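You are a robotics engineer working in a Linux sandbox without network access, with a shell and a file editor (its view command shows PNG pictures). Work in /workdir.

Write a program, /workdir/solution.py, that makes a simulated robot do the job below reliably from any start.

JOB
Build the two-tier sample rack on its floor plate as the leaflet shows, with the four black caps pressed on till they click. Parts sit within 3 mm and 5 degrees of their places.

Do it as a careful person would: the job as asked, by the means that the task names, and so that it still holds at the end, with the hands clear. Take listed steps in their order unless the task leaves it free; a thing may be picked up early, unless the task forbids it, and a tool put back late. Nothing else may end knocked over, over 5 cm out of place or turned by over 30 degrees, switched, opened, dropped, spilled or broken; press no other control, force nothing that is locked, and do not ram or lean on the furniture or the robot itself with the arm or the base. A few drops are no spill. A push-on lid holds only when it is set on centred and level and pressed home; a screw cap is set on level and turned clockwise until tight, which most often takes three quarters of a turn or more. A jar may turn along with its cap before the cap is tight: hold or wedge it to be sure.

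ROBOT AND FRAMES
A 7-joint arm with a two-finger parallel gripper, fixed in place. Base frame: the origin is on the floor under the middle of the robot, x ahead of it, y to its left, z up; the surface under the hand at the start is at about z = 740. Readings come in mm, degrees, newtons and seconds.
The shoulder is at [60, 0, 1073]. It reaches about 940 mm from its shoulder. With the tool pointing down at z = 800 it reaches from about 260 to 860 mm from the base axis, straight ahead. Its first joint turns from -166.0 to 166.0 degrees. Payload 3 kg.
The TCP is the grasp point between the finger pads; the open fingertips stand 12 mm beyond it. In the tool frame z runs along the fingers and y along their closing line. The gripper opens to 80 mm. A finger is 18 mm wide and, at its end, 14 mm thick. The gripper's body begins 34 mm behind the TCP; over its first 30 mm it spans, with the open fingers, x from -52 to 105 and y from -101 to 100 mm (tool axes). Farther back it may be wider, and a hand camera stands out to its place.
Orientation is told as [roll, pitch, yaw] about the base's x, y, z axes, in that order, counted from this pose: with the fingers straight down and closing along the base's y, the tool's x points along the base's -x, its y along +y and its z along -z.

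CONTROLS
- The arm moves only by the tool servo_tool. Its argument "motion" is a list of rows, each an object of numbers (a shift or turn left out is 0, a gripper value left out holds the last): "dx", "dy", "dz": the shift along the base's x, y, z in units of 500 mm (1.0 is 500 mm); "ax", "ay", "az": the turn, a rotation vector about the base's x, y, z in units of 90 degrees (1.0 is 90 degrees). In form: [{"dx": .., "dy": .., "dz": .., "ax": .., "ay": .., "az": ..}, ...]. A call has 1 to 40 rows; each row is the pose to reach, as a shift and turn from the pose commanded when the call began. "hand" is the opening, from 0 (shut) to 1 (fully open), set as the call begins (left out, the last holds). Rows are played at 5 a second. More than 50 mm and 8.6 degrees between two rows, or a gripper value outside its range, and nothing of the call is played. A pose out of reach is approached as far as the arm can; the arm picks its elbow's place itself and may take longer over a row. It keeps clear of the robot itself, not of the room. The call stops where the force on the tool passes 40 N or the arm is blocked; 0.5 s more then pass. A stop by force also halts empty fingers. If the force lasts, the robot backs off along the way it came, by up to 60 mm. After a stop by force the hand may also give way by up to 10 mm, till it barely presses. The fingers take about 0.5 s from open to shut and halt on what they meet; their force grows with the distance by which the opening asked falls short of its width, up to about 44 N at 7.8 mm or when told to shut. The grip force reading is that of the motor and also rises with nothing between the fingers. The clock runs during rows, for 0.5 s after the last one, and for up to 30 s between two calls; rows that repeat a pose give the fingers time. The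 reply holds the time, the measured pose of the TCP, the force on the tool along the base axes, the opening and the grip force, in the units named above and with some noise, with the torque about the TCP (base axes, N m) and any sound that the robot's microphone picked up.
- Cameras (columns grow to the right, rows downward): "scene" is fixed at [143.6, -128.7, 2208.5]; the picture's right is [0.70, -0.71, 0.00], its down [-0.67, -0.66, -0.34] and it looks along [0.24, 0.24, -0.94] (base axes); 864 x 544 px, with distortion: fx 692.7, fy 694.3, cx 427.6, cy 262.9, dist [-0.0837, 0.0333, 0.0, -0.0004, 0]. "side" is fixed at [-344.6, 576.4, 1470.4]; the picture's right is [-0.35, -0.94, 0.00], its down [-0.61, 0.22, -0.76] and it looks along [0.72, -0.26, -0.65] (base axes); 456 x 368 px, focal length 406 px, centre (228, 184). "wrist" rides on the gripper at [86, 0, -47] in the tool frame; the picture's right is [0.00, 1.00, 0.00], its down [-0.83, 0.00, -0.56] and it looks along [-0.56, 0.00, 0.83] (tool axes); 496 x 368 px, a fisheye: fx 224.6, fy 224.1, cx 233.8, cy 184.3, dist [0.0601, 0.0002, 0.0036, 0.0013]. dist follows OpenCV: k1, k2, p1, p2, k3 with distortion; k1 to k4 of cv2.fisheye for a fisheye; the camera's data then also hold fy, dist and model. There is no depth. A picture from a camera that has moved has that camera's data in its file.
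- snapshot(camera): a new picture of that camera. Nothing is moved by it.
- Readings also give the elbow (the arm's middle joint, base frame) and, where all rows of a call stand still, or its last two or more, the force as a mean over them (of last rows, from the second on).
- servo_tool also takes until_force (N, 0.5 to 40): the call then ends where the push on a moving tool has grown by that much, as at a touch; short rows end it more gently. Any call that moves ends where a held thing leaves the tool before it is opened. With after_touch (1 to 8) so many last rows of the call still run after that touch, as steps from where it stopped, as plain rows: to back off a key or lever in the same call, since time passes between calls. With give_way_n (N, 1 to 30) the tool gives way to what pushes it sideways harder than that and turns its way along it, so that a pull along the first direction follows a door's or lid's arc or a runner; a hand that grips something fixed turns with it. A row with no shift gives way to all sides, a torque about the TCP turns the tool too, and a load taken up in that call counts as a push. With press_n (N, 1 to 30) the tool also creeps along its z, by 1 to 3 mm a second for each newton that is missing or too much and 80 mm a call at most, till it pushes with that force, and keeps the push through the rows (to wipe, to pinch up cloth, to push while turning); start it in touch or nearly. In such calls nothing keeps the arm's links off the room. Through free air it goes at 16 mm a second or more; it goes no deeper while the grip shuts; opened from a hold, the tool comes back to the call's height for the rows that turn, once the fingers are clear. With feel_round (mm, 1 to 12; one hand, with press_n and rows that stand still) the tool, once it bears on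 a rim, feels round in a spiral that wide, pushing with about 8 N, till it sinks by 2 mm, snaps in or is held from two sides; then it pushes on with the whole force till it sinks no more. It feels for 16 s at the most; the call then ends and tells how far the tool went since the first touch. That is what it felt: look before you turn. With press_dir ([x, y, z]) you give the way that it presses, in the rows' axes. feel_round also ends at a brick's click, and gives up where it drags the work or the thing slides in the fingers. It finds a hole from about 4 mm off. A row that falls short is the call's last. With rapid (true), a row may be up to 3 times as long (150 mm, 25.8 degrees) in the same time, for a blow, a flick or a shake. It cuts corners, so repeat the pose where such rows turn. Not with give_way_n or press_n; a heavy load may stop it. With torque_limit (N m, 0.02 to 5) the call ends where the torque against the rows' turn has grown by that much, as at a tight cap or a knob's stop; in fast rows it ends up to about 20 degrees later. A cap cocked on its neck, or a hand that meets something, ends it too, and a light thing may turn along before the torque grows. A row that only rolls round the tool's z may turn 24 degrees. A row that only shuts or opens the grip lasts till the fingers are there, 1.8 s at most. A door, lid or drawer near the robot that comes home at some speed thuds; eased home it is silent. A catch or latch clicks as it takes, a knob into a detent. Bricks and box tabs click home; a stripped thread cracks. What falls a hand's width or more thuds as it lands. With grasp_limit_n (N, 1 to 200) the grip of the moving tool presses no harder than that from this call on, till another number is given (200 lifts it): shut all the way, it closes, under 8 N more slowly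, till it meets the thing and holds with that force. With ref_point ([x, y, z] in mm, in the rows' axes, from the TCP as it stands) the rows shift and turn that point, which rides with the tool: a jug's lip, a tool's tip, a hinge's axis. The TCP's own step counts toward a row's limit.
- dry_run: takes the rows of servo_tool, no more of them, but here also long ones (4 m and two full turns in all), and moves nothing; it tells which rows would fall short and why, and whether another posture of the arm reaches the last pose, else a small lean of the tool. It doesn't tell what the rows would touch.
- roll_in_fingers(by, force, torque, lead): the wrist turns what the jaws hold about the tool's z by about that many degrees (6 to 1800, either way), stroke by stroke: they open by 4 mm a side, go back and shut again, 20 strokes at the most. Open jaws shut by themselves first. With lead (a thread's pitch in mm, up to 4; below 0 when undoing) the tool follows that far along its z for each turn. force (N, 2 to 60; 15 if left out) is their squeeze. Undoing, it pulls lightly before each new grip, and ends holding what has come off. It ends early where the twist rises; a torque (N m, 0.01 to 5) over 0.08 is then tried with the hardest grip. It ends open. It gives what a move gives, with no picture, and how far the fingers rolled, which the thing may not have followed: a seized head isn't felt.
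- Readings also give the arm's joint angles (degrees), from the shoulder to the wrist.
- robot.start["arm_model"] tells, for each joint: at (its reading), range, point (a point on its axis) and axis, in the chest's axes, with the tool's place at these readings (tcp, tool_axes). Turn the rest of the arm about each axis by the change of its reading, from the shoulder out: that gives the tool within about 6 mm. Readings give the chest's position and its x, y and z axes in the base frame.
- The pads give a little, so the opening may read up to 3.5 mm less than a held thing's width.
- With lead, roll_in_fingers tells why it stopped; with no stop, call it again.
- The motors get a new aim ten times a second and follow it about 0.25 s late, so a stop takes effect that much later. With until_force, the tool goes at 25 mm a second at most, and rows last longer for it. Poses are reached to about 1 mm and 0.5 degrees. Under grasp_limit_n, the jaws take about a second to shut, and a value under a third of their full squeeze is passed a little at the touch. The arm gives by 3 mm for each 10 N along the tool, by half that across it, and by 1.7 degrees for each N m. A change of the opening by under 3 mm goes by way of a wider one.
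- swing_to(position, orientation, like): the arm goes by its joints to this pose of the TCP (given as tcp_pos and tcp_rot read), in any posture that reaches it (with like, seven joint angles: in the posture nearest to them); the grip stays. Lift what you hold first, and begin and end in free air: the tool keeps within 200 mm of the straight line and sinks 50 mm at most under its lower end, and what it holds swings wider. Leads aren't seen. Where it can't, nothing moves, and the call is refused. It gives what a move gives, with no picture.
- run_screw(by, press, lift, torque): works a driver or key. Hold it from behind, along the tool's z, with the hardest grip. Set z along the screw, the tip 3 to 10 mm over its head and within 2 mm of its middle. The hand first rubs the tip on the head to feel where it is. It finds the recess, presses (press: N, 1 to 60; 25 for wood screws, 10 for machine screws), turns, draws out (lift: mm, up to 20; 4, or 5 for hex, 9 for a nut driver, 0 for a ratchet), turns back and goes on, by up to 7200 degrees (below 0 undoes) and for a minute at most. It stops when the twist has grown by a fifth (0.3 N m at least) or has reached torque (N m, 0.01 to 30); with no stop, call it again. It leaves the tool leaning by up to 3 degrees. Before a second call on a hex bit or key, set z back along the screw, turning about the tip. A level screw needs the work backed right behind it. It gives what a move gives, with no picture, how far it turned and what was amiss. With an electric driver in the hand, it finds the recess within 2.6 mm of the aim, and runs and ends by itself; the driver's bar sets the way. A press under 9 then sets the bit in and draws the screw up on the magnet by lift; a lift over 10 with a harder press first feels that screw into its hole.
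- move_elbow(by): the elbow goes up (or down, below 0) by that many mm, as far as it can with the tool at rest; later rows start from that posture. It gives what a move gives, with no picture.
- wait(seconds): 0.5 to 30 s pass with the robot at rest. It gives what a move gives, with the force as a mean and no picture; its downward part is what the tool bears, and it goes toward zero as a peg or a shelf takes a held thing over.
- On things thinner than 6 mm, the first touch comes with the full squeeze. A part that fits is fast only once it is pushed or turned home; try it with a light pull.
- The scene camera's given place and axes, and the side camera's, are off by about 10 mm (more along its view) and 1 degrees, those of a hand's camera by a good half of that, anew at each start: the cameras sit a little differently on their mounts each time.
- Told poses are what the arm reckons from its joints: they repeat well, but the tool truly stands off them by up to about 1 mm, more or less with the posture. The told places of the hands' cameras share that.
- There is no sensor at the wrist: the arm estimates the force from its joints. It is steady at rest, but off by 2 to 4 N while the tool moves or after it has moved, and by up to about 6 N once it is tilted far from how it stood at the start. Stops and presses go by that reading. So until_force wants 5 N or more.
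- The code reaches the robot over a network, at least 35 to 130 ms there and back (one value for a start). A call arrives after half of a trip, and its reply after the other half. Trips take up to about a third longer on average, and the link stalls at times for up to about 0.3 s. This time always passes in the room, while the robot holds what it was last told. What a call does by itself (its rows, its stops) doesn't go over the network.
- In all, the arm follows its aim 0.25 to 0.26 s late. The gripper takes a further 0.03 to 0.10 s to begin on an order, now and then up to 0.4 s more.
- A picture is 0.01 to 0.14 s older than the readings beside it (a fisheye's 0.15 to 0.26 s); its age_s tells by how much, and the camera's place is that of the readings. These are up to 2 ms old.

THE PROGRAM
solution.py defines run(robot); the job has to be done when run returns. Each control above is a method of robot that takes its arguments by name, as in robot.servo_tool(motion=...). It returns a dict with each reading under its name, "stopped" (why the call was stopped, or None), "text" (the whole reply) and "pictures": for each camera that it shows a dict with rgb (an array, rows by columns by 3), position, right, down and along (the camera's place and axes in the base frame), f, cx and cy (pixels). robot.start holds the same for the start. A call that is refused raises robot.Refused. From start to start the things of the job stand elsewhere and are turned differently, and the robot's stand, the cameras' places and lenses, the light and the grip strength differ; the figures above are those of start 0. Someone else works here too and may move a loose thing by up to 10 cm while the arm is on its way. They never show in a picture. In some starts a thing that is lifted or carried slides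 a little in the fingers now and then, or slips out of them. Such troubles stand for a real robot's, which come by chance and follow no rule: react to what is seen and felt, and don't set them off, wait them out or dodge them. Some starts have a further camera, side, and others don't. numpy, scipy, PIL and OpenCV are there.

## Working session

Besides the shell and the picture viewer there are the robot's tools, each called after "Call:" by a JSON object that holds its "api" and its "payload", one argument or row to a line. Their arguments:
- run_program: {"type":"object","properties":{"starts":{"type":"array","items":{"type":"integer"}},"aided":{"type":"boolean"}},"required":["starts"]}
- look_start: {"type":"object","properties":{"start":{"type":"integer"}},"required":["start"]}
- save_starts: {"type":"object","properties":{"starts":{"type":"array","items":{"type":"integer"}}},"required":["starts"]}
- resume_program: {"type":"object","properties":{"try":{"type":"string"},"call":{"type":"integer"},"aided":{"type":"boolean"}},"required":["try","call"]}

Start 0 reads:
time: 0.0
tcp_pos: [398.5, 56.2, 1042.4]
tcp_rot: [0.0, 0.0, 0.0]
contact_force: [0.0, 0.0, 0.0]
torque: [0.0, 0.0, 0.0]
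width: 80.0
finger_force: 0.1
joint angles: [12.8, -35.5, -3.3, 156.7, -2.2, 58.8, 11.2]
elbow: [-52.1, -30.1, 1378.0]
chest position: [-0.0, -0.1, 1073.1]
chest axes: [[1.0, 0.0, 0.0], [0.0, 1.0, 0.0], [0.0, 0.0, 1.0]]
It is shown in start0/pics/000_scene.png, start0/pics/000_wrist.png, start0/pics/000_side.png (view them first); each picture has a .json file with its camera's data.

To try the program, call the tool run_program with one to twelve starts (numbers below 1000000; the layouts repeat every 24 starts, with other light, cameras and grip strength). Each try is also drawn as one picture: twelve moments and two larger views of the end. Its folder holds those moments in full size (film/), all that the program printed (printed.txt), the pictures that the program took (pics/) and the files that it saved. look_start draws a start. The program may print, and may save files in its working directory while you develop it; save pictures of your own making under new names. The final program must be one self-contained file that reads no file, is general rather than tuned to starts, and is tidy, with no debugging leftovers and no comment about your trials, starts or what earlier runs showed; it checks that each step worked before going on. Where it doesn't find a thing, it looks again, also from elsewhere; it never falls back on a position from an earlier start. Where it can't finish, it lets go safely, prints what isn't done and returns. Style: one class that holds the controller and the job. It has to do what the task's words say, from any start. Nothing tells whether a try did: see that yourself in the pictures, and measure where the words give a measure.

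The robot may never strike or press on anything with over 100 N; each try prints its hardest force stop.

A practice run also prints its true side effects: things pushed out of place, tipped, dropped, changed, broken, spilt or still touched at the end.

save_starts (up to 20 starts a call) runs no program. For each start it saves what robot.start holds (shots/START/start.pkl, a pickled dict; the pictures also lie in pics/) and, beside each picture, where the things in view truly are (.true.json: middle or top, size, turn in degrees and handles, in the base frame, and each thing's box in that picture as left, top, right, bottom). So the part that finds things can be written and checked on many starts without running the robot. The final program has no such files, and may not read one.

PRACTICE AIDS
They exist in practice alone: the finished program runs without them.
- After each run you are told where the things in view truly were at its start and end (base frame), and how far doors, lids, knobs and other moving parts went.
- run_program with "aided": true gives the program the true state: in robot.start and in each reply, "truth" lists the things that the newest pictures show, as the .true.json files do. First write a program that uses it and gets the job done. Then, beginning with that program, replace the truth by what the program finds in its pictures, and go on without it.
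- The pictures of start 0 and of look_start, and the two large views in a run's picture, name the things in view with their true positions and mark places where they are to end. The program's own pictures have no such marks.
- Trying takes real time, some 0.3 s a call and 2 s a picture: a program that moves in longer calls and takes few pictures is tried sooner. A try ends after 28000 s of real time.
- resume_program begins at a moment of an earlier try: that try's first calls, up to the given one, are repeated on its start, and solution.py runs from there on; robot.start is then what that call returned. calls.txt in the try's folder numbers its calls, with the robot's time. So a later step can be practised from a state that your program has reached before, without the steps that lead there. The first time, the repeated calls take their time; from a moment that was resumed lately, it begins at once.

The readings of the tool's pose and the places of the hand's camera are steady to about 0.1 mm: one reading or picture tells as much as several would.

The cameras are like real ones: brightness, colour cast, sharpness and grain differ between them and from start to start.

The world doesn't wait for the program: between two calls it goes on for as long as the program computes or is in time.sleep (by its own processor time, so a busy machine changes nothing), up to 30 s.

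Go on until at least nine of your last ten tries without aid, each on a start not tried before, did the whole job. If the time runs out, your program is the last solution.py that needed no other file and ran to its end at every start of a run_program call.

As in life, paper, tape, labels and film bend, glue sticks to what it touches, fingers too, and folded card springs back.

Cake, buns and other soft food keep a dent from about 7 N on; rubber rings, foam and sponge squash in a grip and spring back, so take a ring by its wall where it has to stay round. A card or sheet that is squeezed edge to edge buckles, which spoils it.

```bash
cd /workdir; ls -laR . | head -50; cat start0/pics/*.json
```

```text
.:
total 16
drwxr-xr-x  4 agent agent 4096 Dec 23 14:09 .
drwxr-xr-x 22 root  root  4096 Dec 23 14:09 ..
drwxr-xr-x  2 agent agent 4096 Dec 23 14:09 pics
drwxr-xr-x  3 agent agent 4096 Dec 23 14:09 start0

./pics:
total 8
drwxr-xr-x 2 agent agent 4096 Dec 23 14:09 .
drwxr-xr-x 4 agent agent 4096 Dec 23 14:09 ..

./start0:
total 12
drwxr-xr-x 3 agent agent 4096 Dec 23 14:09 .
drwxr-xr-x 4 agent agent 4096 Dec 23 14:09 ..
drwxr-xr-x 2 agent agent 4096 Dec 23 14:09 pics

./start0/pics:
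total 1128
drwxr-xr-x 2 agent agent   4096 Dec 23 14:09 .
drwxr-xr-x 3 agent agent   4096 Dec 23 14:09 ..
-rw-r--r-- 1 agent agent    273 Jan  1  1970 000_scene.json
-rw-r--r-- 1 agent agent 565032 Jan  1  1970 000_scene.png
-rw-r--r-- 1 agent agent    196 Jan  1  1970 000_side.json
-rw-r--r-- 1 agent agent 291162 Jan  1  1970 000_side.png
-rw-r--r-- 1 agent agent    266 Jan  1  1970 000_wrist.json
-rw-r--r-- 1 agent agent 271042 Jan  1  1970 000_wrist.png
{"position": [143.6, -128.7, 2208.5], "right": [0.7026, -0.7116, 0.0], "down": [-0.6697, -0.6612, -0.3381], "along": [0.2406, 0.2376, -0.9411], "f": 692.7, "cx": 427.6, "cy": 262.9, "fy": 694.3, "dist": [-0.0837, 0.0333, 0.0, -0.0004, 0], "model": "radial", "age_s": 0.105}{"position": [-344.6, 576.4, 1470.4], "right": [-0.346, -0.9382, 0.0], "down": [-0.606, 0.2235, -0.7634], "along": [0.7163, -0.2641, -0.6459], "f": 405.5, "cx": 228.0, "cy": 184.0, "age_s": 0.102}{"position": [312.7, 56.0, 1090.2], "right": [-0.0015, 1.0, 0.0006], "down": [0.8275, 0.001, 0.5615], "along": [0.5615, 0.0014, -0.8275], "f": 224.6, "cx": 233.8, "cy": 184.3, "fy": 224.1, "dist": [0.0601, 0.0002, 0.0036, 0.0013], "model": "fisheye", "age_s": 0.215}
```

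View /workdir/start0/pics/000_scene.png

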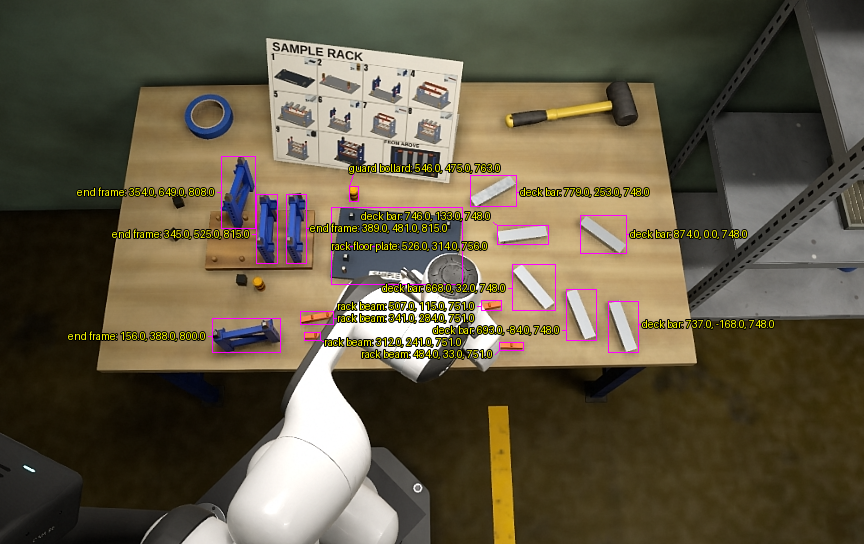

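View /workdir/start0/pics/000_wrist.png

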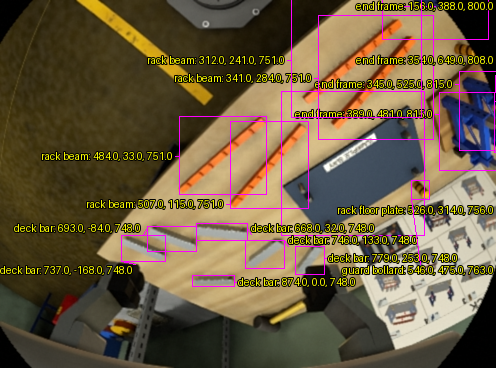

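View /workdir/start0/pics/000_side.png

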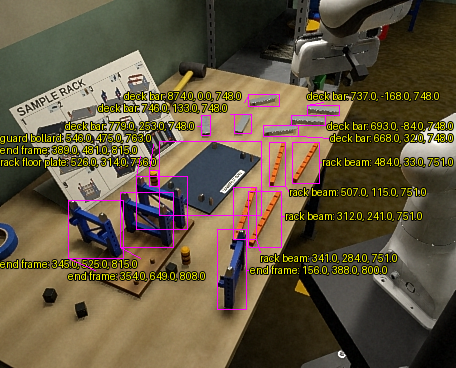

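Call:
{"api": "save_starts", "payload": {
  "starts": [0,1,2,3,4,5,6,7,8,9,10,11,12,13,14,15,16,17,18,19]
}}

```text
shots/0: start.pkl, pics/000_scene.true.json, pics/000_wrist.true.json, pics/000_side.true.json
shots/1: start.pkl, pics/000_scene.true.json, pics/000_wrist.true.json, pics/000_side.true.json
shots/2: start.pkl, pics/000_scene.true.json, pics/000_wrist.true.json, pics/000_side.true.json
shots/3: start.pkl, pics/000_scene.true.json, pics/000_wrist.true.json, pics/000_side.true.json
shots/4: start.pkl, pics/000_scene.true.json, pics/000_wrist.true.json, pics/000_side.true.json
shots/5: start.pkl, pics/000_scene.true.json, pics/000_wrist.true.json, pics/000_side.true.json
shots/6: start.pkl, pics/000_scene.true.json, pics/000_wrist.true.json, pics/000_side.true.json
shots/7: start.pkl, pics/000_scene.true.json, pics/000_wrist.true.json, pics/000_side.true.json
shots/8: start.pkl, pics/000_scene.true.json, pics/000_wrist.true.json, pics/000_side.true.json
shots/9: start.pkl, pics/000_scene.true.json, pics/000_wrist.true.json, pics/000_side.true.json
shots/10: start.pkl, pics/000_scene.true.json, pics/000_wrist.true.json, pics/000_side.true.json
shots/11: start.pkl, pics/000_scene.true.json, pics/000_wrist.true.json, pics/000_side.true.json
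shots/12: start.pkl, pics/000_scene.true.json, pics/000_wrist.true.json, pics/000_side.true.json
shots/13: start.pkl, pics/000_scene.true.json, pics/000_wrist.true.json, pics/000_side.true.json
shots/14: start.pkl, pics/000_scene.true.json, pics/000_wrist.true.json, pics/000_side.true.json
shots/15: start.pkl, pics/000_scene.true.json, pics/000_wrist.true.json, pics/000_side.true.json
shots/16: start.pkl, pics/000_scene.true.json, pics/000_wrist.true.json, pics/000_side.true.json
shots/17: start.pkl, pics/000_scene.true.json, pics/000_wrist.true.json, pics/000_side.true.json
shots/18: start.pkl, pics/000_scene.true.json, pics/000_wrist.true.json, pics/000_side.true.json
shots/19: start.pkl, pics/000_scene.true.json, pics/000_wrist.true.json, pics/000_side.true.json
```

```bash
cd /workdir; ls -R shots | head -40; nproc; free -g; python3 -c "import cv2,scipy,numpy,sys;print(cv2.__version__,scipy.__version__,numpy.__version__,sys.version)"; pip list 2>/dev/null; which gcc g++ cc
```

```text
shots:
0
1
10
11
12
13
14
15
16
17
18
19
2
3
4
5
6
7
8
9

shots/0:
pics
start.pkl

shots/0/pics:
000_scene.json
000_scene.png
000_scene.true.json
000_side.json
000_side.png
000_side.true.json
000_wrist.json
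000_wrist.png
000_wrist.true.json

shots/1:
pics
start.pkl
2
               total        used        free      shared  buff/cache   available
Mem:               3           0           3           0           0           3
Swap:              0           0           0
4.12.0 1.16.1 2.3.5 3.13.15 (main, Aug  5 2026, 12:25:43) [GCC 15.3.0]which: no gcc in (/usr/local/sbin:/usr/local/bin:/usr/sbin:/usr/bin:/sbin:/bin)
which: no g++ in (/usr/local/sbin:/usr/local/bin:/usr/sbin:/usr/bin:/sbin:/bin)
which: no cc in (/usr/local/sbin:/usr/local/bin:/usr/sbin:/usr/bin:/sbin:/bin)
```

Call:
{"api": "save_starts", "payload": {
  "starts": [20,21,22,23]
}}

```text
shots/20: start.pkl, pics/000_scene.true.json, pics/000_wrist.true.json, pics/000_side.true.json
shots/21: start.pkl, pics/000_scene.true.json, pics/000_wrist.true.json, pics/000_side.true.json
shots/22: start.pkl, pics/000_scene.true.json, pics/000_wrist.true.json, pics/000_side.true.json
shots/23: start.pkl, pics/000_scene.true.json, pics/000_wrist.true.json, pics/000_side.true.json
```

```bash
cd /workdir; cat shots/0/pics/000_scene.true.json; echo; python3 -c "
import pickle
s=pickle.load(open('shots/0/start.pkl','rb'))
for k,v in s.items():
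    if k!='pictures': print(k,v)
for k,v in s['pictures'].items(): print(k,{a:b for a,b in v.items() if a!='rgb'})
"; python3 -c "
import pkgutil;print([m.name for m in pkgutil.iter_modules() if 'site-packages' in str(m.module_finder)])"
```

```text
{"time_s": 0.0, "things": [{"name": "rack floor plate", "centre": [526.0, 314.0, 756.0], "size": [280.0, 170.0, 33.0], "yaw": -51.0, "tilt": 0, "foot_top_z": [740.0, 773.0], "box": [331, 207, 462, 284]}, {"name": "end frame", "centre": [389.0, 481.0, 815.0], "size": [31.0, 119.0, 120.0], "yaw": -45.0, "tilt": 0, "foot_top_z": [755.0, 875.0], "box": [286, 194, 306, 263]}, {"name": "end frame", "centre": [345.0, 525.0, 815.0], "size": [31.0, 119.0, 120.0], "yaw": -45.0, "tilt": 0, "foot_top_z": [755.0, 875.0], "box": [256, 194, 277, 263]}, {"name": "rack beam", "centre": [341.0, 284.0, 751.0], "size": [200.0, 12.0, 23.0], "yaw": -35.0, "tilt": 0, "foot_top_z": [740.0, 763.0], "box": [300, 311, 333, 324]}, {"name": "rack beam", "centre": [507.0, 115.0, 751.0], "size": [200.0, 12.0, 23.0], "yaw": -35.0, "tilt": 0, "foot_top_z": [740.0, 763.0], "box": [481, 300, 501, 310]}, {"name": "deck bar", "centre": [779.0, 253.0, 748.0], "size": [26.0, 112.0, 16.0], "yaw": 76.0, "tilt": 0, "foot_top_z": [740.0, 756.0], "box": [470, 175, 516, 206]}, {"name": "deck bar", "centre": [746.0, 133.0, 748.0], "size": [26.0, 112.0, 16.0], "yaw": -128.0, "tilt": 0, "foot_top_z": [740.0, 756.0], "box": [497, 225, 548, 244]}, {"name": "deck bar", "centre": [693.0, -84.0, 748.0], "size": [26.0, 112.0, 16.0], "yaw": -28.0, "tilt": 0, "foot_top_z": [740.0, 756.0], "box": [566, 289, 596, 340]}, {"name": "end frame", "centre": [156.0, 388.0, 800.0], "size": [31.0, 119.0, 120.0], "yaw": 56.0, "tilt": 0, "foot_top_z": [740.0, 860.0], "box": [212, 318, 280, 352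]}, {"name": "end frame", "centre": [354.0, 649.0, 808.0], "size": [31.0, 119.0, 120.0], "yaw": 126.0, "tilt": 9, "foot_top_z": [740.0, 876.0], "box": [221, 156, 255, 228]}, {"name": "rack beam", "centre": [312.0, 241.0, 751.0], "size": [200.0, 12.0, 23.0], "yaw": -44.0, "tilt": 0, "foot_top_z": [740.0, 763.0], "box": [304, 332, 320, 340]}, {"name": "rack beam", "centre": [484.0, 33.0, 751.0], "size": [200.0, 12.0, 23.0], "yaw": -47.0, "tilt": 0, "foot_top_z": [740.0, 763.0], "box": [499, 342, 523, 350]}, {"name": "deck bar", "centre": [737.0, -168.0, 748.0], "size": [26.0, 112.0, 16.0], "yaw": -31.0, "tilt": 0, "foot_top_z": [740.0, 756.0], "box": [608, 301, 638, 352]}, {"name": "deck bar", "centre": [668.0, 32.0, 748.0], "size": [26.0, 112.0, 16.0], "yaw": 172.0, "tilt": 0, "foot_top_z": [740.0, 756.0], "box": [512, 264, 555, 310]}, {"name": "deck bar", "centre": [874.0, 0.0, 748.0], "size": [26.0, 112.0, 16.0], "yaw": -176.0, "tilt": 0, "foot_top_z": [740.0, 756.0], "box": [580, 215, 626, 253]}, {"name": "guard bollard", "centre": [546.0, 475.0, 763.0], "size": [20.0, 20.0, 46.0], "yaw": -49.0, "tilt": 0, "foot_top_z": [740.0, 786.0], "box": [349, 186, 358, 201]}]}
stopped None
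text time: 0.0
tcp_pos: [398.5, 56.2, 1042.4]
tcp_rot: [0.0, 0.0, 0.0]
contact_force: [0.0, 0.0, 0.0]
torque: [0.0, 0.0, 0.0]
width: 80.0
finger_force: 0.1
joint angles: [12.8, -35.5, -3.3, 156.7, -2.2, 58.8, 11.2]
elbow: [-52.1, -30.1, 1378.0]
chest position: [-0.0, -0.1, 1073.1]
chest axes: [[1.0, 0.0, 0.0], [0.0, 1.0, 0.0], [0.0, 0.0, 1.0]]
time 0.0
tcp_pos [398.5, 56.2, 1042.4]
tcp_rot [0.0, 0.0, 0.0]
contact_force [0.0, 0.0, 0.0]
torque [0.0, 0.0, 0.0]
width 80.0
finger_force 0.1
joint angles [12.8, -35.5, -3.3, 156.7, -2.2, 58.8, 11.2]
elbow [-52.1, -30.1, 1378.0]
chest position [-0.0, -0.1, 1073.1]
chest axes [[1.0, 0.0, 0.0], [0.0, 1.0, 0.0], [0.0, 0.0, 1.0]]
arm_model {'at': [12.75, -35.46, -3.25, 156.67, -2.22, 58.77, 11.21], 'range': [[-164.0, 164.0], [-99.0, 99.0], [-164.0, 164.0], [6.0, 174.0], [-164.0, 164.0], [-33.0, 179.0], [-209.0, 119.0]], 'point': [[60.0, 0.0, 0.0], [60.0, 0.0, 0.0], [-118.8, -40.5, 257.4], [-52.3, -30.2, 305.2], [312.2, 39.0, 176.5], [312.2, 39.0, 176.5], [398.5, 56.2, 69.5]], 'axis': [[0.0, 0.0, 1.0], [-0.2207, 0.9753, 0.0], [-0.5658, -0.128, 0.8145], [-0.1753, 0.984, 0.0329], [0.8386, 0.1667, -0.5186], [-0.1952, 0.9808, -0.0003], [-0.0001, -0.0003, -1.0]], 'slides': [False, False, False, False, False, False, False], 'tcp': [398.5, 56.1, -30.5], 'tool_axes': [[-1.0, -0.0007, 0.0002], [-0.0007, 1.0, -0.0003], [-0.0001, -0.0003, -1.0]]}
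scene {'position': array([ 143.6, -128.7, 2208.5]), 'right': array([ 0.7026, -0.7116,  0.    ]), 'down': array([-0.6697, -0.6612, -0.3381]), 'along': array([ 0.2406,  0.2376, -0.9411]), 'f': 692.7, 'cx': 427.6, 'cy': 262.9, 'fy': 694.3, 'dist': array([-0.0837,  0.0333,  0.    , -0.0004,  0.    ]), 'model': 'radial', 'age_s': 0.105}
wrist {'position': array([ 312.7,   56. , 1090.2]), 'right': array([-1.5e-03,  1.0e+00,  6.0e-04]), 'down': array([0.8275, 0.001 , 0.5615]), 'along': array([ 0.5615,  0.0014, -0.8275]), 'f': 224.6, 'cx': 233.8, 'cy': 184.3, 'fy': 224.1, 'dist': array([0.0601, 0.0002, 0.0036, 0.0013]), 'model': 'fisheye', 'age_s': 0.215}
side {'position': array([-344.6,  576.4, 1470.4]), 'right': array([-0.346 , -0.9382,  0.    ]), 'down': array([-0.606 ,  0.2235, -0.7634]), 'along': array([ 0.7163, -0.2641, -0.6459]), 'f': 405.5, 'cx': 228.0, 'cy': 184.0, 'age_s': 0.102}
['OpenGL', 'PIL', 'absl', 'etils', 'fsspec', 'glfw', 'importlib_resources', 'mujoco', 'numpy', 'scipy', 'typing_extensions', 'zipp']
```

View /workdir/shots/0/pics/000_scene.png

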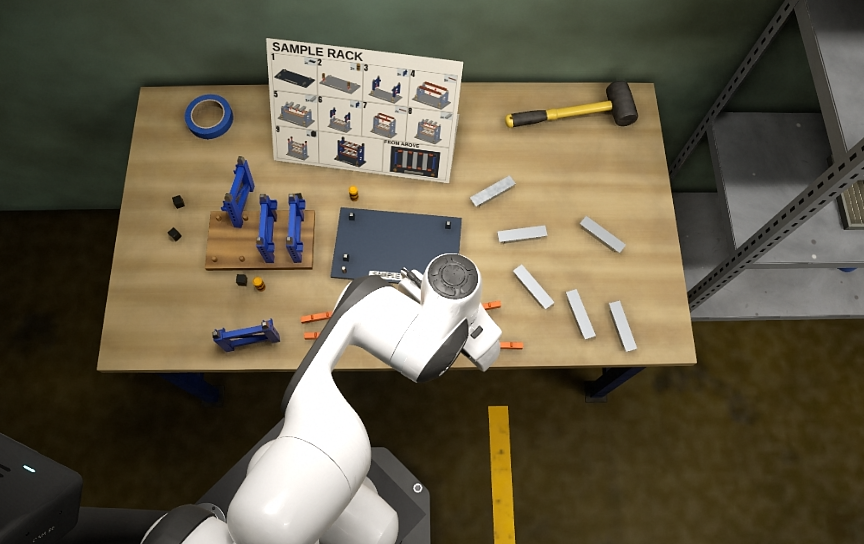

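```bash
cd /workdir; mkdir -p v; cat > mont.py <<'E'
import sys,cv2,numpy as np
def mont(ims,nc,out,sc=1):
    ims=[cv2.imread(i) if isinstance(i,str) else i for i in ims]
    ims=[cv2.resize(i,None,fx=sc,fy=sc,interpolation=cv2.INTER_CUBIC if sc>1 else cv2.INTER_AREA) for i in ims]
    h=max(i.shape[0] for i in ims);w=max(i.shape[1] for i in ims)
    nr=(len(ims)+nc-1)//nc
    M=np.zeros((nr*h,nc*w,3),np.uint8)
    for k,i in enumerate(ims):
        M[k//nc*h:k//nc*h+i.shape[0],k%nc*w:k%nc*w+i.shape[1]]=i
    cv2.imwrite(out,M)
if __name__=='__main__':
    mont(sys.argv[4:],int(sys.argv[2]),sys.argv[1],float(sys.argv[3]))
E
for k in 0 1 2 3; do python3 mont.py v/m$k.png 2 1 $(for i in 0 1 2 3 4 5; do echo shots/$((k*6+i))/pics/000_scene.png; done); done
python3 - <<'E'
import json,glob,pickle,numpy as np
for s in range(24):
    T={}
    for f in glob.glob(f'shots/{s}/pics/*.true.json'):
        for t in json.load(open(f))['things']:
            T[(t['name'],tuple(t['centre']))]=t
    st=pickle.load(open(f'shots/{s}/start.pkl','rb'))
    print('==',s,st['tcp_pos'],st['tcp_rot'],st['chest position'],list(st['pictures']),st['pictures']['scene']['position'],st['pictures']['scene']['rgb'].shape,st['pictures']['wrist']['rgb'].shape,st['pictures']['wrist']['f'])
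    if s<4:
      for k in sorted(T):
        t=T[k];print('  ',{a:b for a,b in t.items() if a!='box'})
E
```

```text
== 0 [398.5, 56.2, 1042.4] [0.0, 0.0, 0.0] [-0.0, -0.1, 1073.1] ['scene', 'wrist', 'side'] [ 143.6 -128.7 2208.5] (544, 864, 3) (368, 496, 3) 224.6
   {'name': 'deck bar', 'centre': [668.0, 32.0, 748.0], 'size': [26.0, 112.0, 16.0], 'yaw': 172.0, 'tilt': 0, 'foot_top_z': [740.0, 756.0]}
   {'name': 'deck bar', 'centre': [693.0, -84.0, 748.0], 'size': [26.0, 112.0, 16.0], 'yaw': -28.0, 'tilt': 0, 'foot_top_z': [740.0, 756.0]}
   {'name': 'deck bar', 'centre': [737.0, -168.0, 748.0], 'size': [26.0, 112.0, 16.0], 'yaw': -31.0, 'tilt': 0, 'foot_top_z': [740.0, 756.0]}
   {'name': 'deck bar', 'centre': [746.0, 133.0, 748.0], 'size': [26.0, 112.0, 16.0], 'yaw': -128.0, 'tilt': 0, 'foot_top_z': [740.0, 756.0]}
   {'name': 'deck bar', 'centre': [779.0, 253.0, 748.0], 'size': [26.0, 112.0, 16.0], 'yaw': 76.0, 'tilt': 0, 'foot_top_z': [740.0, 756.0]}
   {'name': 'deck bar', 'centre': [874.0, 0.0, 748.0], 'size': [26.0, 112.0, 16.0], 'yaw': -176.0, 'tilt': 0, 'foot_top_z': [740.0, 756.0]}
   {'name': 'end frame', 'centre': [156.0, 388.0, 800.0], 'size': [31.0, 119.0, 120.0], 'yaw': 56.0, 'tilt': 0, 'foot_top_z': [740.0, 860.0]}
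   {'name': 'end frame', 'centre': [345.0, 525.0, 815.0], 'size': [31.0, 119.0, 120.0], 'yaw': -45.0, 'tilt': 0, 'foot_top_z': [755.0, 875.0]}
   {'name': 'end frame', 'centre': [354.0, 649.0, 808.0], 'size': [31.0, 119.0, 120.0], 'yaw': 126.0, 'tilt': 9, 'foot_top_z': [740.0, 876.0]}
   {'name': 'end frame', 'centre': [389.0, 481.0, 815.0], 'size': [31.0, 119.0, 120.0], 'yaw': -45.0, 'tilt': 0, 'foot_top_z': [755.0, 875.0]}
   {'name': 'guard bollard', 'centre': [546.0, 475.0, 763.0], 'size': [20.0, 20.0, 46.0], 'yaw': -49.0, 'tilt': 0, 'foot_top_z': [740.0, 786.0]}
   {'name': 'rack beam', 'centre': [312.0, 241.0, 751.0], 'size': [200.0, 12.0, 23.0], 'yaw': -44.0, 'tilt': 0, 'foot_top_z': [740.0, 763.0]}
   {'name': 'rack beam', 'centre': [341.0, 284.0, 751.0], 'size': [200.0, 12.0, 23.0], 'yaw': -35.0, 'tilt': 0, 'foot_top_z': [740.0, 763.0]}
   {'name': 'rack beam', 'centre': [484.0, 33.0, 751.0], 'size': [200.0, 12.0, 23.0], 'yaw': -47.0, 'tilt': 0, 'foot_top_z': [740.0, 763.0]}
   {'name': 'rack beam', 'centre': [507.0, 115.0, 751.0], 'size': [200.0, 12.0, 23.0], 'yaw': -35.0, 'tilt': 0, 'foot_top_z': [740.0, 763.0]}
   {'name': 'rack floor plate', 'centre': [526.0, 314.0, 756.0], 'size': [280.0, 170.0, 33.0], 'yaw': -51.0, 'tilt': 0, 'foot_top_z': [740.0, 773.0]}
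== 1 [382.4, 409.0, 1014.0] [0.0, 0.0, 0.2] [0.0, 0.0, 1073.0] ['scene', 'wrist', 'side'] [ -71.8  295.9 1860.7] (544, 864, 3) (368, 496, 3) 224.6
   {'name': 'deck bar', 'centre': [438.0, 107.0, 748.0], 'size': [26.0, 112.0, 16.0], 'yaw': 44.0, 'tilt': 0, 'foot_top_z': [740.0, 756.0]}
   {'name': 'deck bar', 'centre': [487.0, 310.0, 748.0], 'size': [26.0, 112.0, 16.0], 'yaw': -45.0, 'tilt': 0, 'foot_top_z': [740.0, 756.0]}
   {'name': 'deck bar', 'centre': [535.0, 244.0, 748.0], 'size': [26.0, 112.0, 16.0], 'yaw': 165.0, 'tilt': 0, 'foot_top_z': [740.0, 756.0]}
   {'name': 'deck bar', 'centre': [645.0, 176.0, 748.0], 'size': [26.0, 112.0, 16.0], 'yaw': -34.0, 'tilt': 0, 'foot_top_z': [740.0, 756.0]}
   {'name': 'deck bar', 'centre': [684.0, 34.0, 748.0], 'size': [26.0, 112.0, 16.0], 'yaw': -83.0, 'tilt': 0, 'foot_top_z': [740.0, 756.0]}
   {'name': 'deck bar', 'centre': [771.0, 153.0, 748.0], 'size': [26.0, 112.0, 16.0], 'yaw': -2.0, 'tilt': 0, 'foot_top_z': [740.0, 756.0]}
   {'name': 'end frame', 'centre': [112.0, 739.0, 815.0], 'size': [31.0, 119.0, 120.0], 'yaw': -41.0, 'tilt': 0, 'foot_top_z': [755.0, 875.0]}
   {'name': 'end frame', 'centre': [231.0, 571.0, 808.0], 'size': [31.0, 119.0, 120.0], 'yaw': 134.0, 'tilt': 9, 'foot_top_z': [740.0, 876.0]}
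   {'name': 'end frame', 'centre': [272.0, 711.0, 808.0], 'size': [31.0, 119.0, 120.0], 'yaw': 151.0, 'tilt': 9, 'foot_top_z': [740.0, 876.0]}
   {'name': 'end frame', 'centre': [445.0, 566.0, 800.0], 'size': [31.0, 119.0, 120.0], 'yaw': 44.0, 'tilt': 0, 'foot_top_z': [740.0, 860.0]}
   {'name': 'guard bollard', 'centre': [-99.0, 701.0, 763.0], 'size': [20.0, 20.0, 46.0], 'yaw': 166.0, 'tilt': 0, 'foot_top_z': [740.0, 786.0]}
   {'name': 'rack beam', 'centre': [129.0, 401.0, 751.0], 'size': [200.0, 12.0, 23.0], 'yaw': 154.0, 'tilt': 0, 'foot_top_z': [740.0, 763.0]}
   {'name': 'rack beam', 'centre': [145.0, 524.0, 751.0], 'size': [200.0, 12.0, 23.0], 'yaw': -43.0, 'tilt': 0, 'foot_top_z': [740.0, 763.0]}
   {'name': 'rack beam', 'centre': [300.0, 259.0, 751.0], 'size': [200.0, 12.0, 23.0], 'yaw': -44.0, 'tilt': 0, 'foot_top_z': [740.0, 763.0]}
   {'name': 'rack beam', 'centre': [362.0, 251.0, 751.0], 'size': [200.0, 12.0, 23.0], 'yaw': -42.0, 'tilt': 0, 'foot_top_z': [740.0, 763.0]}
   {'name': 'rack floor plate', 'centre': [382.0, 453.0, 756.0], 'size': [280.0, 170.0, 33.0], 'yaw': -45.0, 'tilt': 0, 'foot_top_z': [740.0, 773.0]}
== 2 [398.8, 392.9, 999.8] [0.0, 0.0, 0.0] [-0.1, 0.2, 1072.9] ['scene', 'wrist', 'side'] [  55.3  406.7 1884. ] (544, 864, 3) (368, 496, 3) 224.6
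   {'name': 'deck bar', 'centre': [571.0, -1.0, 748.0], 'size': [26.0, 112.0, 16.0], 'yaw': 155.0, 'tilt': 0, 'foot_top_z': [740.0, 756.0]}
   {'name': 'deck bar', 'centre': [571.0, 194.0, 748.0], 'size': [26.0, 112.0, 16.0], 'yaw': 94.0, 'tilt': 0, 'foot_top_z': [740.0, 756.0]}
   {'name': 'deck bar', 'centre': [635.0, 89.0, 748.0], 'size': [26.0, 112.0, 16.0], 'yaw': 68.0, 'tilt': 0, 'foot_top_z': [740.0, 756.0]}
   {'name': 'deck bar', 'centre': [683.0, 313.0, 748.0], 'size': [26.0, 112.0, 16.0], 'yaw': 66.0, 'tilt': 0, 'foot_top_z': [740.0, 756.0]}
   {'name': 'deck bar', 'centre': [766.0, 183.0, 748.0], 'size': [26.0, 112.0, 16.0], 'yaw': 141.0, 'tilt': 0, 'foot_top_z': [740.0, 756.0]}
   {'name': 'deck bar', 'centre': [821.0, 119.0, 748.0], 'size': [26.0, 112.0, 16.0], 'yaw': -83.0, 'tilt': 0, 'foot_top_z': [740.0, 756.0]}
   {'name': 'end frame', 'centre': [134.0, 715.0, 800.0], 'size': [31.0, 119.0, 120.0], 'yaw': 139.0, 'tilt': 0, 'foot_top_z': [740.0, 860.0]}
   {'name': 'end frame', 'centre': [245.0, 632.0, 815.0], 'size': [31.0, 119.0, 120.0], 'yaw': -78.0, 'tilt': 0, 'foot_top_z': [755.0, 875.0]}
   {'name': 'end frame', 'centre': [318.0, 702.0, 800.0], 'size': [31.0, 119.0, 120.0], 'yaw': 51.0, 'tilt': 0, 'foot_top_z': [740.0, 860.0]}
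   {'name': 'end frame', 'centre': [493.0, 538.0, 800.0], 'size': [31.0, 119.0, 120.0], 'yaw': -142.0, 'tilt': 0, 'foot_top_z': [740.0, 860.0]}
   {'name': 'guard bollard', 'centre': [246.0, 767.0, 763.0], 'size': [20.0, 20.0, 46.0], 'yaw': 62.0, 'tilt': 0, 'foot_top_z': [740.0, 786.0]}
   {'name': 'rack beam', 'centre': [174.0, 339.0, 751.0], 'size': [200.0, 12.0, 23.0], 'yaw': -39.0, 'tilt': 0, 'foot_top_z': [740.0, 763.0]}
   {'name': 'rack beam', 'centre': [245.0, 370.0, 751.0], 'size': [200.0, 12.0, 23.0], 'yaw': -38.0, 'tilt': 0, 'foot_top_z': [740.0, 763.0]}
   {'name': 'rack beam', 'centre': [369.0, 164.0, 751.0], 'size': [200.0, 12.0, 23.0], 'yaw': -24.0, 'tilt': 0, 'foot_top_z': [740.0, 763.0]}
   {'name': 'rack beam', 'centre': [423.0, 207.0, 751.0], 'size': [200.0, 12.0, 23.0], 'yaw': -44.0, 'tilt': 0, 'foot_top_z': [740.0, 763.0]}
   {'name': 'rack floor plate', 'centre': [417.0, 384.0, 756.0], 'size': [280.0, 170.0, 33.0], 'yaw': -50.0, 'tilt': 0, 'foot_top_z': [740.0, 773.0]}
== 3 [533.5, 60.1, 1070.5] [0.1, 0.1, 0.0] [0.1, 0.2, 1073.1] ['scene', 'wrist', 'side'] [ 170.  -293.9 1877.8] (544, 864, 3) (368, 496, 3) 224.6
   {'name': 'deck bar', 'centre': [359.0, -531.0, 748.0], 'size': [26.0, 112.0, 16.0], 'yaw': -114.0, 'tilt': 0, 'foot_top_z': [740.0, 756.0]}
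   {'name': 'deck bar', 'centre': [457.0, -480.0, 748.0], 'size': [26.0, 112.0, 16.0], 'yaw': 174.0, 'tilt': 0, 'foot_top_z': [740.0, 756.0]}
   {'name': 'deck bar', 'centre': [464.0, -384.0, 748.0], 'size': [26.0, 112.0, 16.0], 'yaw': -83.0, 'tilt': 0, 'foot_top_z': [740.0, 756.0]}
   {'name': 'deck bar', 'centre': [589.0, -551.0, 748.0], 'size': [26.0, 112.0, 16.0], 'yaw': -88.0, 'tilt': 0, 'foot_top_z': [740.0, 756.0]}
   {'name': 'deck bar', 'centre': [607.0, -431.0, 748.0], 'size': [26.0, 112.0, 16.0], 'yaw': -63.0, 'tilt': 0, 'foot_top_z': [740.0, 756.0]}
   {'name': 'deck bar', 'centre': [662.0, -333.0, 748.0], 'size': [26.0, 112.0, 16.0], 'yaw': -108.0, 'tilt': 0, 'foot_top_z': [740.0, 756.0]}
   {'name': 'end frame', 'centre': [368.0, 183.0, 800.0], 'size': [31.0, 119.0, 120.0], 'yaw': -80.0, 'tilt': 0, 'foot_top_z': [740.0, 860.0]}
   {'name': 'end frame', 'centre': [580.0, 386.0, 800.0], 'size': [31.0, 119.0, 120.0], 'yaw': 129.0, 'tilt': 0, 'foot_top_z': [740.0, 860.0]}
   {'name': 'end frame', 'centre': [614.0, 164.0, 815.0], 'size': [31.0, 119.0, 120.0], 'yaw': -95.0, 'tilt': 0, 'foot_top_z': [755.0, 875.0]}
   {'name': 'end frame', 'centre': [642.0, 237.0, 815.0], 'size': [31.0, 119.0, 120.0], 'yaw': -127.0, 'tilt': 0, 'foot_top_z': [755.0, 875.0]}
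   {'name': 'guard bollard', 'centre': [440.0, 293.0, 763.0], 'size': [20.0, 20.0, 46.0], 'yaw': -134.0, 'tilt': 0, 'foot_top_z': [740.0, 786.0]}
   {'name': 'rack beam', 'centre': [306.0, 19.0, 751.0], 'size': [200.0, 12.0, 23.0], 'yaw': -101.0, 'tilt': 0, 'foot_top_z': [740.0, 763.0]}
   {'name': 'rack beam', 'centre': [332.0, -382.0, 751.0], 'size': [200.0, 12.0, 23.0], 'yaw': 101.0, 'tilt': 0, 'foot_top_z': [740.0, 763.0]}
   {'name': 'rack beam', 'centre': [412.0, 13.0, 751.0], 'size': [200.0, 12.0, 23.0], 'yaw': 67.0, 'tilt': 0, 'foot_top_z': [740.0, 763.0]}
   {'name': 'rack beam', 'centre': [445.0, -240.0, 751.0], 'size': [200.0, 12.0, 23.0], 'yaw': -103.0, 'tilt': 0, 'foot_top_z': [740.0, 763.0]}
   {'name': 'rack floor plate', 'centre': [601.0, -109.0, 756.0], 'size': [280.0, 170.0, 33.0], 'yaw': -94.0, 'tilt': 0, 'foot_top_z': [740.0, 773.0]}
== 4 [475.6, 95.1, 1038.2] [0.0, 0.0, 0.0] [0.2, 0.2, 1073.0] ['scene', 'wrist', 'side'] [ 334.4  123.8 1901.3] (544, 864, 3) (368, 496, 3) 224.6
== 5 [100.7, 494.4, 1008.3] [-0.1, 0.0, 0.0] [-0.0, -0.2, 1072.8] ['scene', 'wrist', 'side'] [ 369.2  -29.6 1892. ] (544, 864, 3) (368, 496, 3) 224.6
== 6 [429.9, -71.6, 1023.2] [-0.1, -0.1, 0.1] [0.1, 0.0, 1072.9] ['scene', 'wrist', 'side'] [ 309.1   58.6 1911.7] (544, 864, 3) (368, 496, 3) 224.6
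== 7 [404.6, -140.0, 1050.9] [0.0, 0.0, 0.0] [-0.1, -0.1, 1073.1] ['scene', 'wrist', 'side'] [ -52.   739.6 1494.8] (544, 864, 3) (368, 496, 3) 224.6
== 8 [484.1, -32.6, 981.7] [0.0, 0.0, 0.0] [0.1, 0.1, 1073.0] ['scene', 'wrist', 'side'] [ 113.8 -442.2 1855.7] (544, 864, 3) (368, 496, 3) 224.6
== 9 [474.3, 33.4, 1056.4] [0.0, 0.0, 0.0] [0.1, -0.1, 1073.0] ['scene', 'wrist', 'side'] [ 163.6  256.8 1905.3] (544, 864, 3) (368, 496, 3) 224.6
== 10 [347.7, -338.0, 1000.2] [0.0, 0.0, 0.0] [0.1, 0.1, 1073.1] ['scene', 'wrist', 'side'] [ 721.2 -224.7 1864.8] (544, 864, 3) (368, 496, 3) 224.6
== 11 [44.0, 376.3, 1068.9] [0.0, 0.0, 0.0] [-0.3, -0.0, 1073.0] ['scene', 'wrist', 'side'] [ 109.9  308.2 1909.9] (544, 864, 3) (368, 496, 3) 224.6
== 12 [478.9, -113.3, 1071.6] [-0.1, 0.0, 0.3] [-0.0, 0.1, 1072.9] ['scene', 'wrist', 'side'] [ 218.5   53.8 1899.6] (544, 864, 3) (368, 496, 3) 224.6
== 13 [464.5, 140.8, 983.2] [0.0, 0.0, 0.0] [-0.1, 0.1, 1073.0] ['scene', 'wrist', 'side'] [ 158.9  378.5 1881.4] (544, 864, 3) (368, 496, 3) 224.6
== 14 [401.3, 390.3, 1009.4] [-0.1, 0.1, 0.0] [0.0, 0.0, 1073.0] ['scene', 'wrist', 'side'] [  81.    92.8 2200.7] (544, 864, 3) (368, 496, 3) 224.6
== 15 [469.6, 197.7, 1031.1] [0.0, 0.0, 0.0] [0.1, 0.1, 1073.0] ['scene', 'wrist', 'side'] [ 240.9 -142.2 1970.8] (544, 864, 3) (368, 496, 3) 224.6
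== 16 [451.6, -109.1, 1043.3] [0.0, 0.0, 0.0] [0.0, -0.0, 1073.0] ['scene', 'wrist', 'side'] [-134.   532.  1445.1] (544, 864, 3) (368, 496, 3) 224.6
== 17 [383.0, -229.1, 1019.7] [-0.1, 0.0, 0.2] [-0.1, -0.0, 1073.0] ['scene', 'wrist', 'side'] [ 262.4 -102.1 1913.3] (544, 864, 3) (368, 496, 3) 224.6
== 18 [127.2, 389.6, 1075.5] [0.0, 0.0, 0.0] [-0.1, 0.1, 1073.0] ['scene', 'wrist', 'side'] [ 273.7   85.  1939.5] (544, 864, 3) (368, 496, 3) 224.6
== 19 [478.4, 214.0, 1075.9] [0.0, 0.0, 0.0] [-0.1, -0.0, 1073.1] ['scene', 'wrist', 'side'] [ 210.3 -348.6 1865.7] (544, 864, 3) (368, 496, 3) 224.6
== 20 [378.9, -290.9, 1084.7] [0.1, 0.0, 0.1] [-0.0, -0.3, 1073.1] ['scene', 'wrist', 'side'] [ -28.3  615.8 1514.4] (544, 864, 3) (368, 496, 3) 224.6
== 21 [434.9, 215.9, 986.7] [0.0, -0.3, 0.4] [0.1, 0.2, 1072.9] ['scene', 'wrist', 'side'] [ 232.4 -372.4 1854.9] (544, 864, 3) (368, 496, 3) 224.6
== 22 [480.3, 69.9, 996.8] [-0.1, 0.0, 0.0] [0.0, -0.0, 1073.1] ['scene', 'wrist', 'side'] [ 201.   185.6 1856.1] (544, 864, 3) (368, 496, 3) 224.6
== 23 [428.2, -228.3, 1031.5] [0.0, 0.0, 0.0] [-0.1, 0.1, 1073.1] ['scene', 'wrist', 'side'] [ 286.7 -197.3 2246.3] (544, 864, 3) (368, 496, 3) 224.6
```

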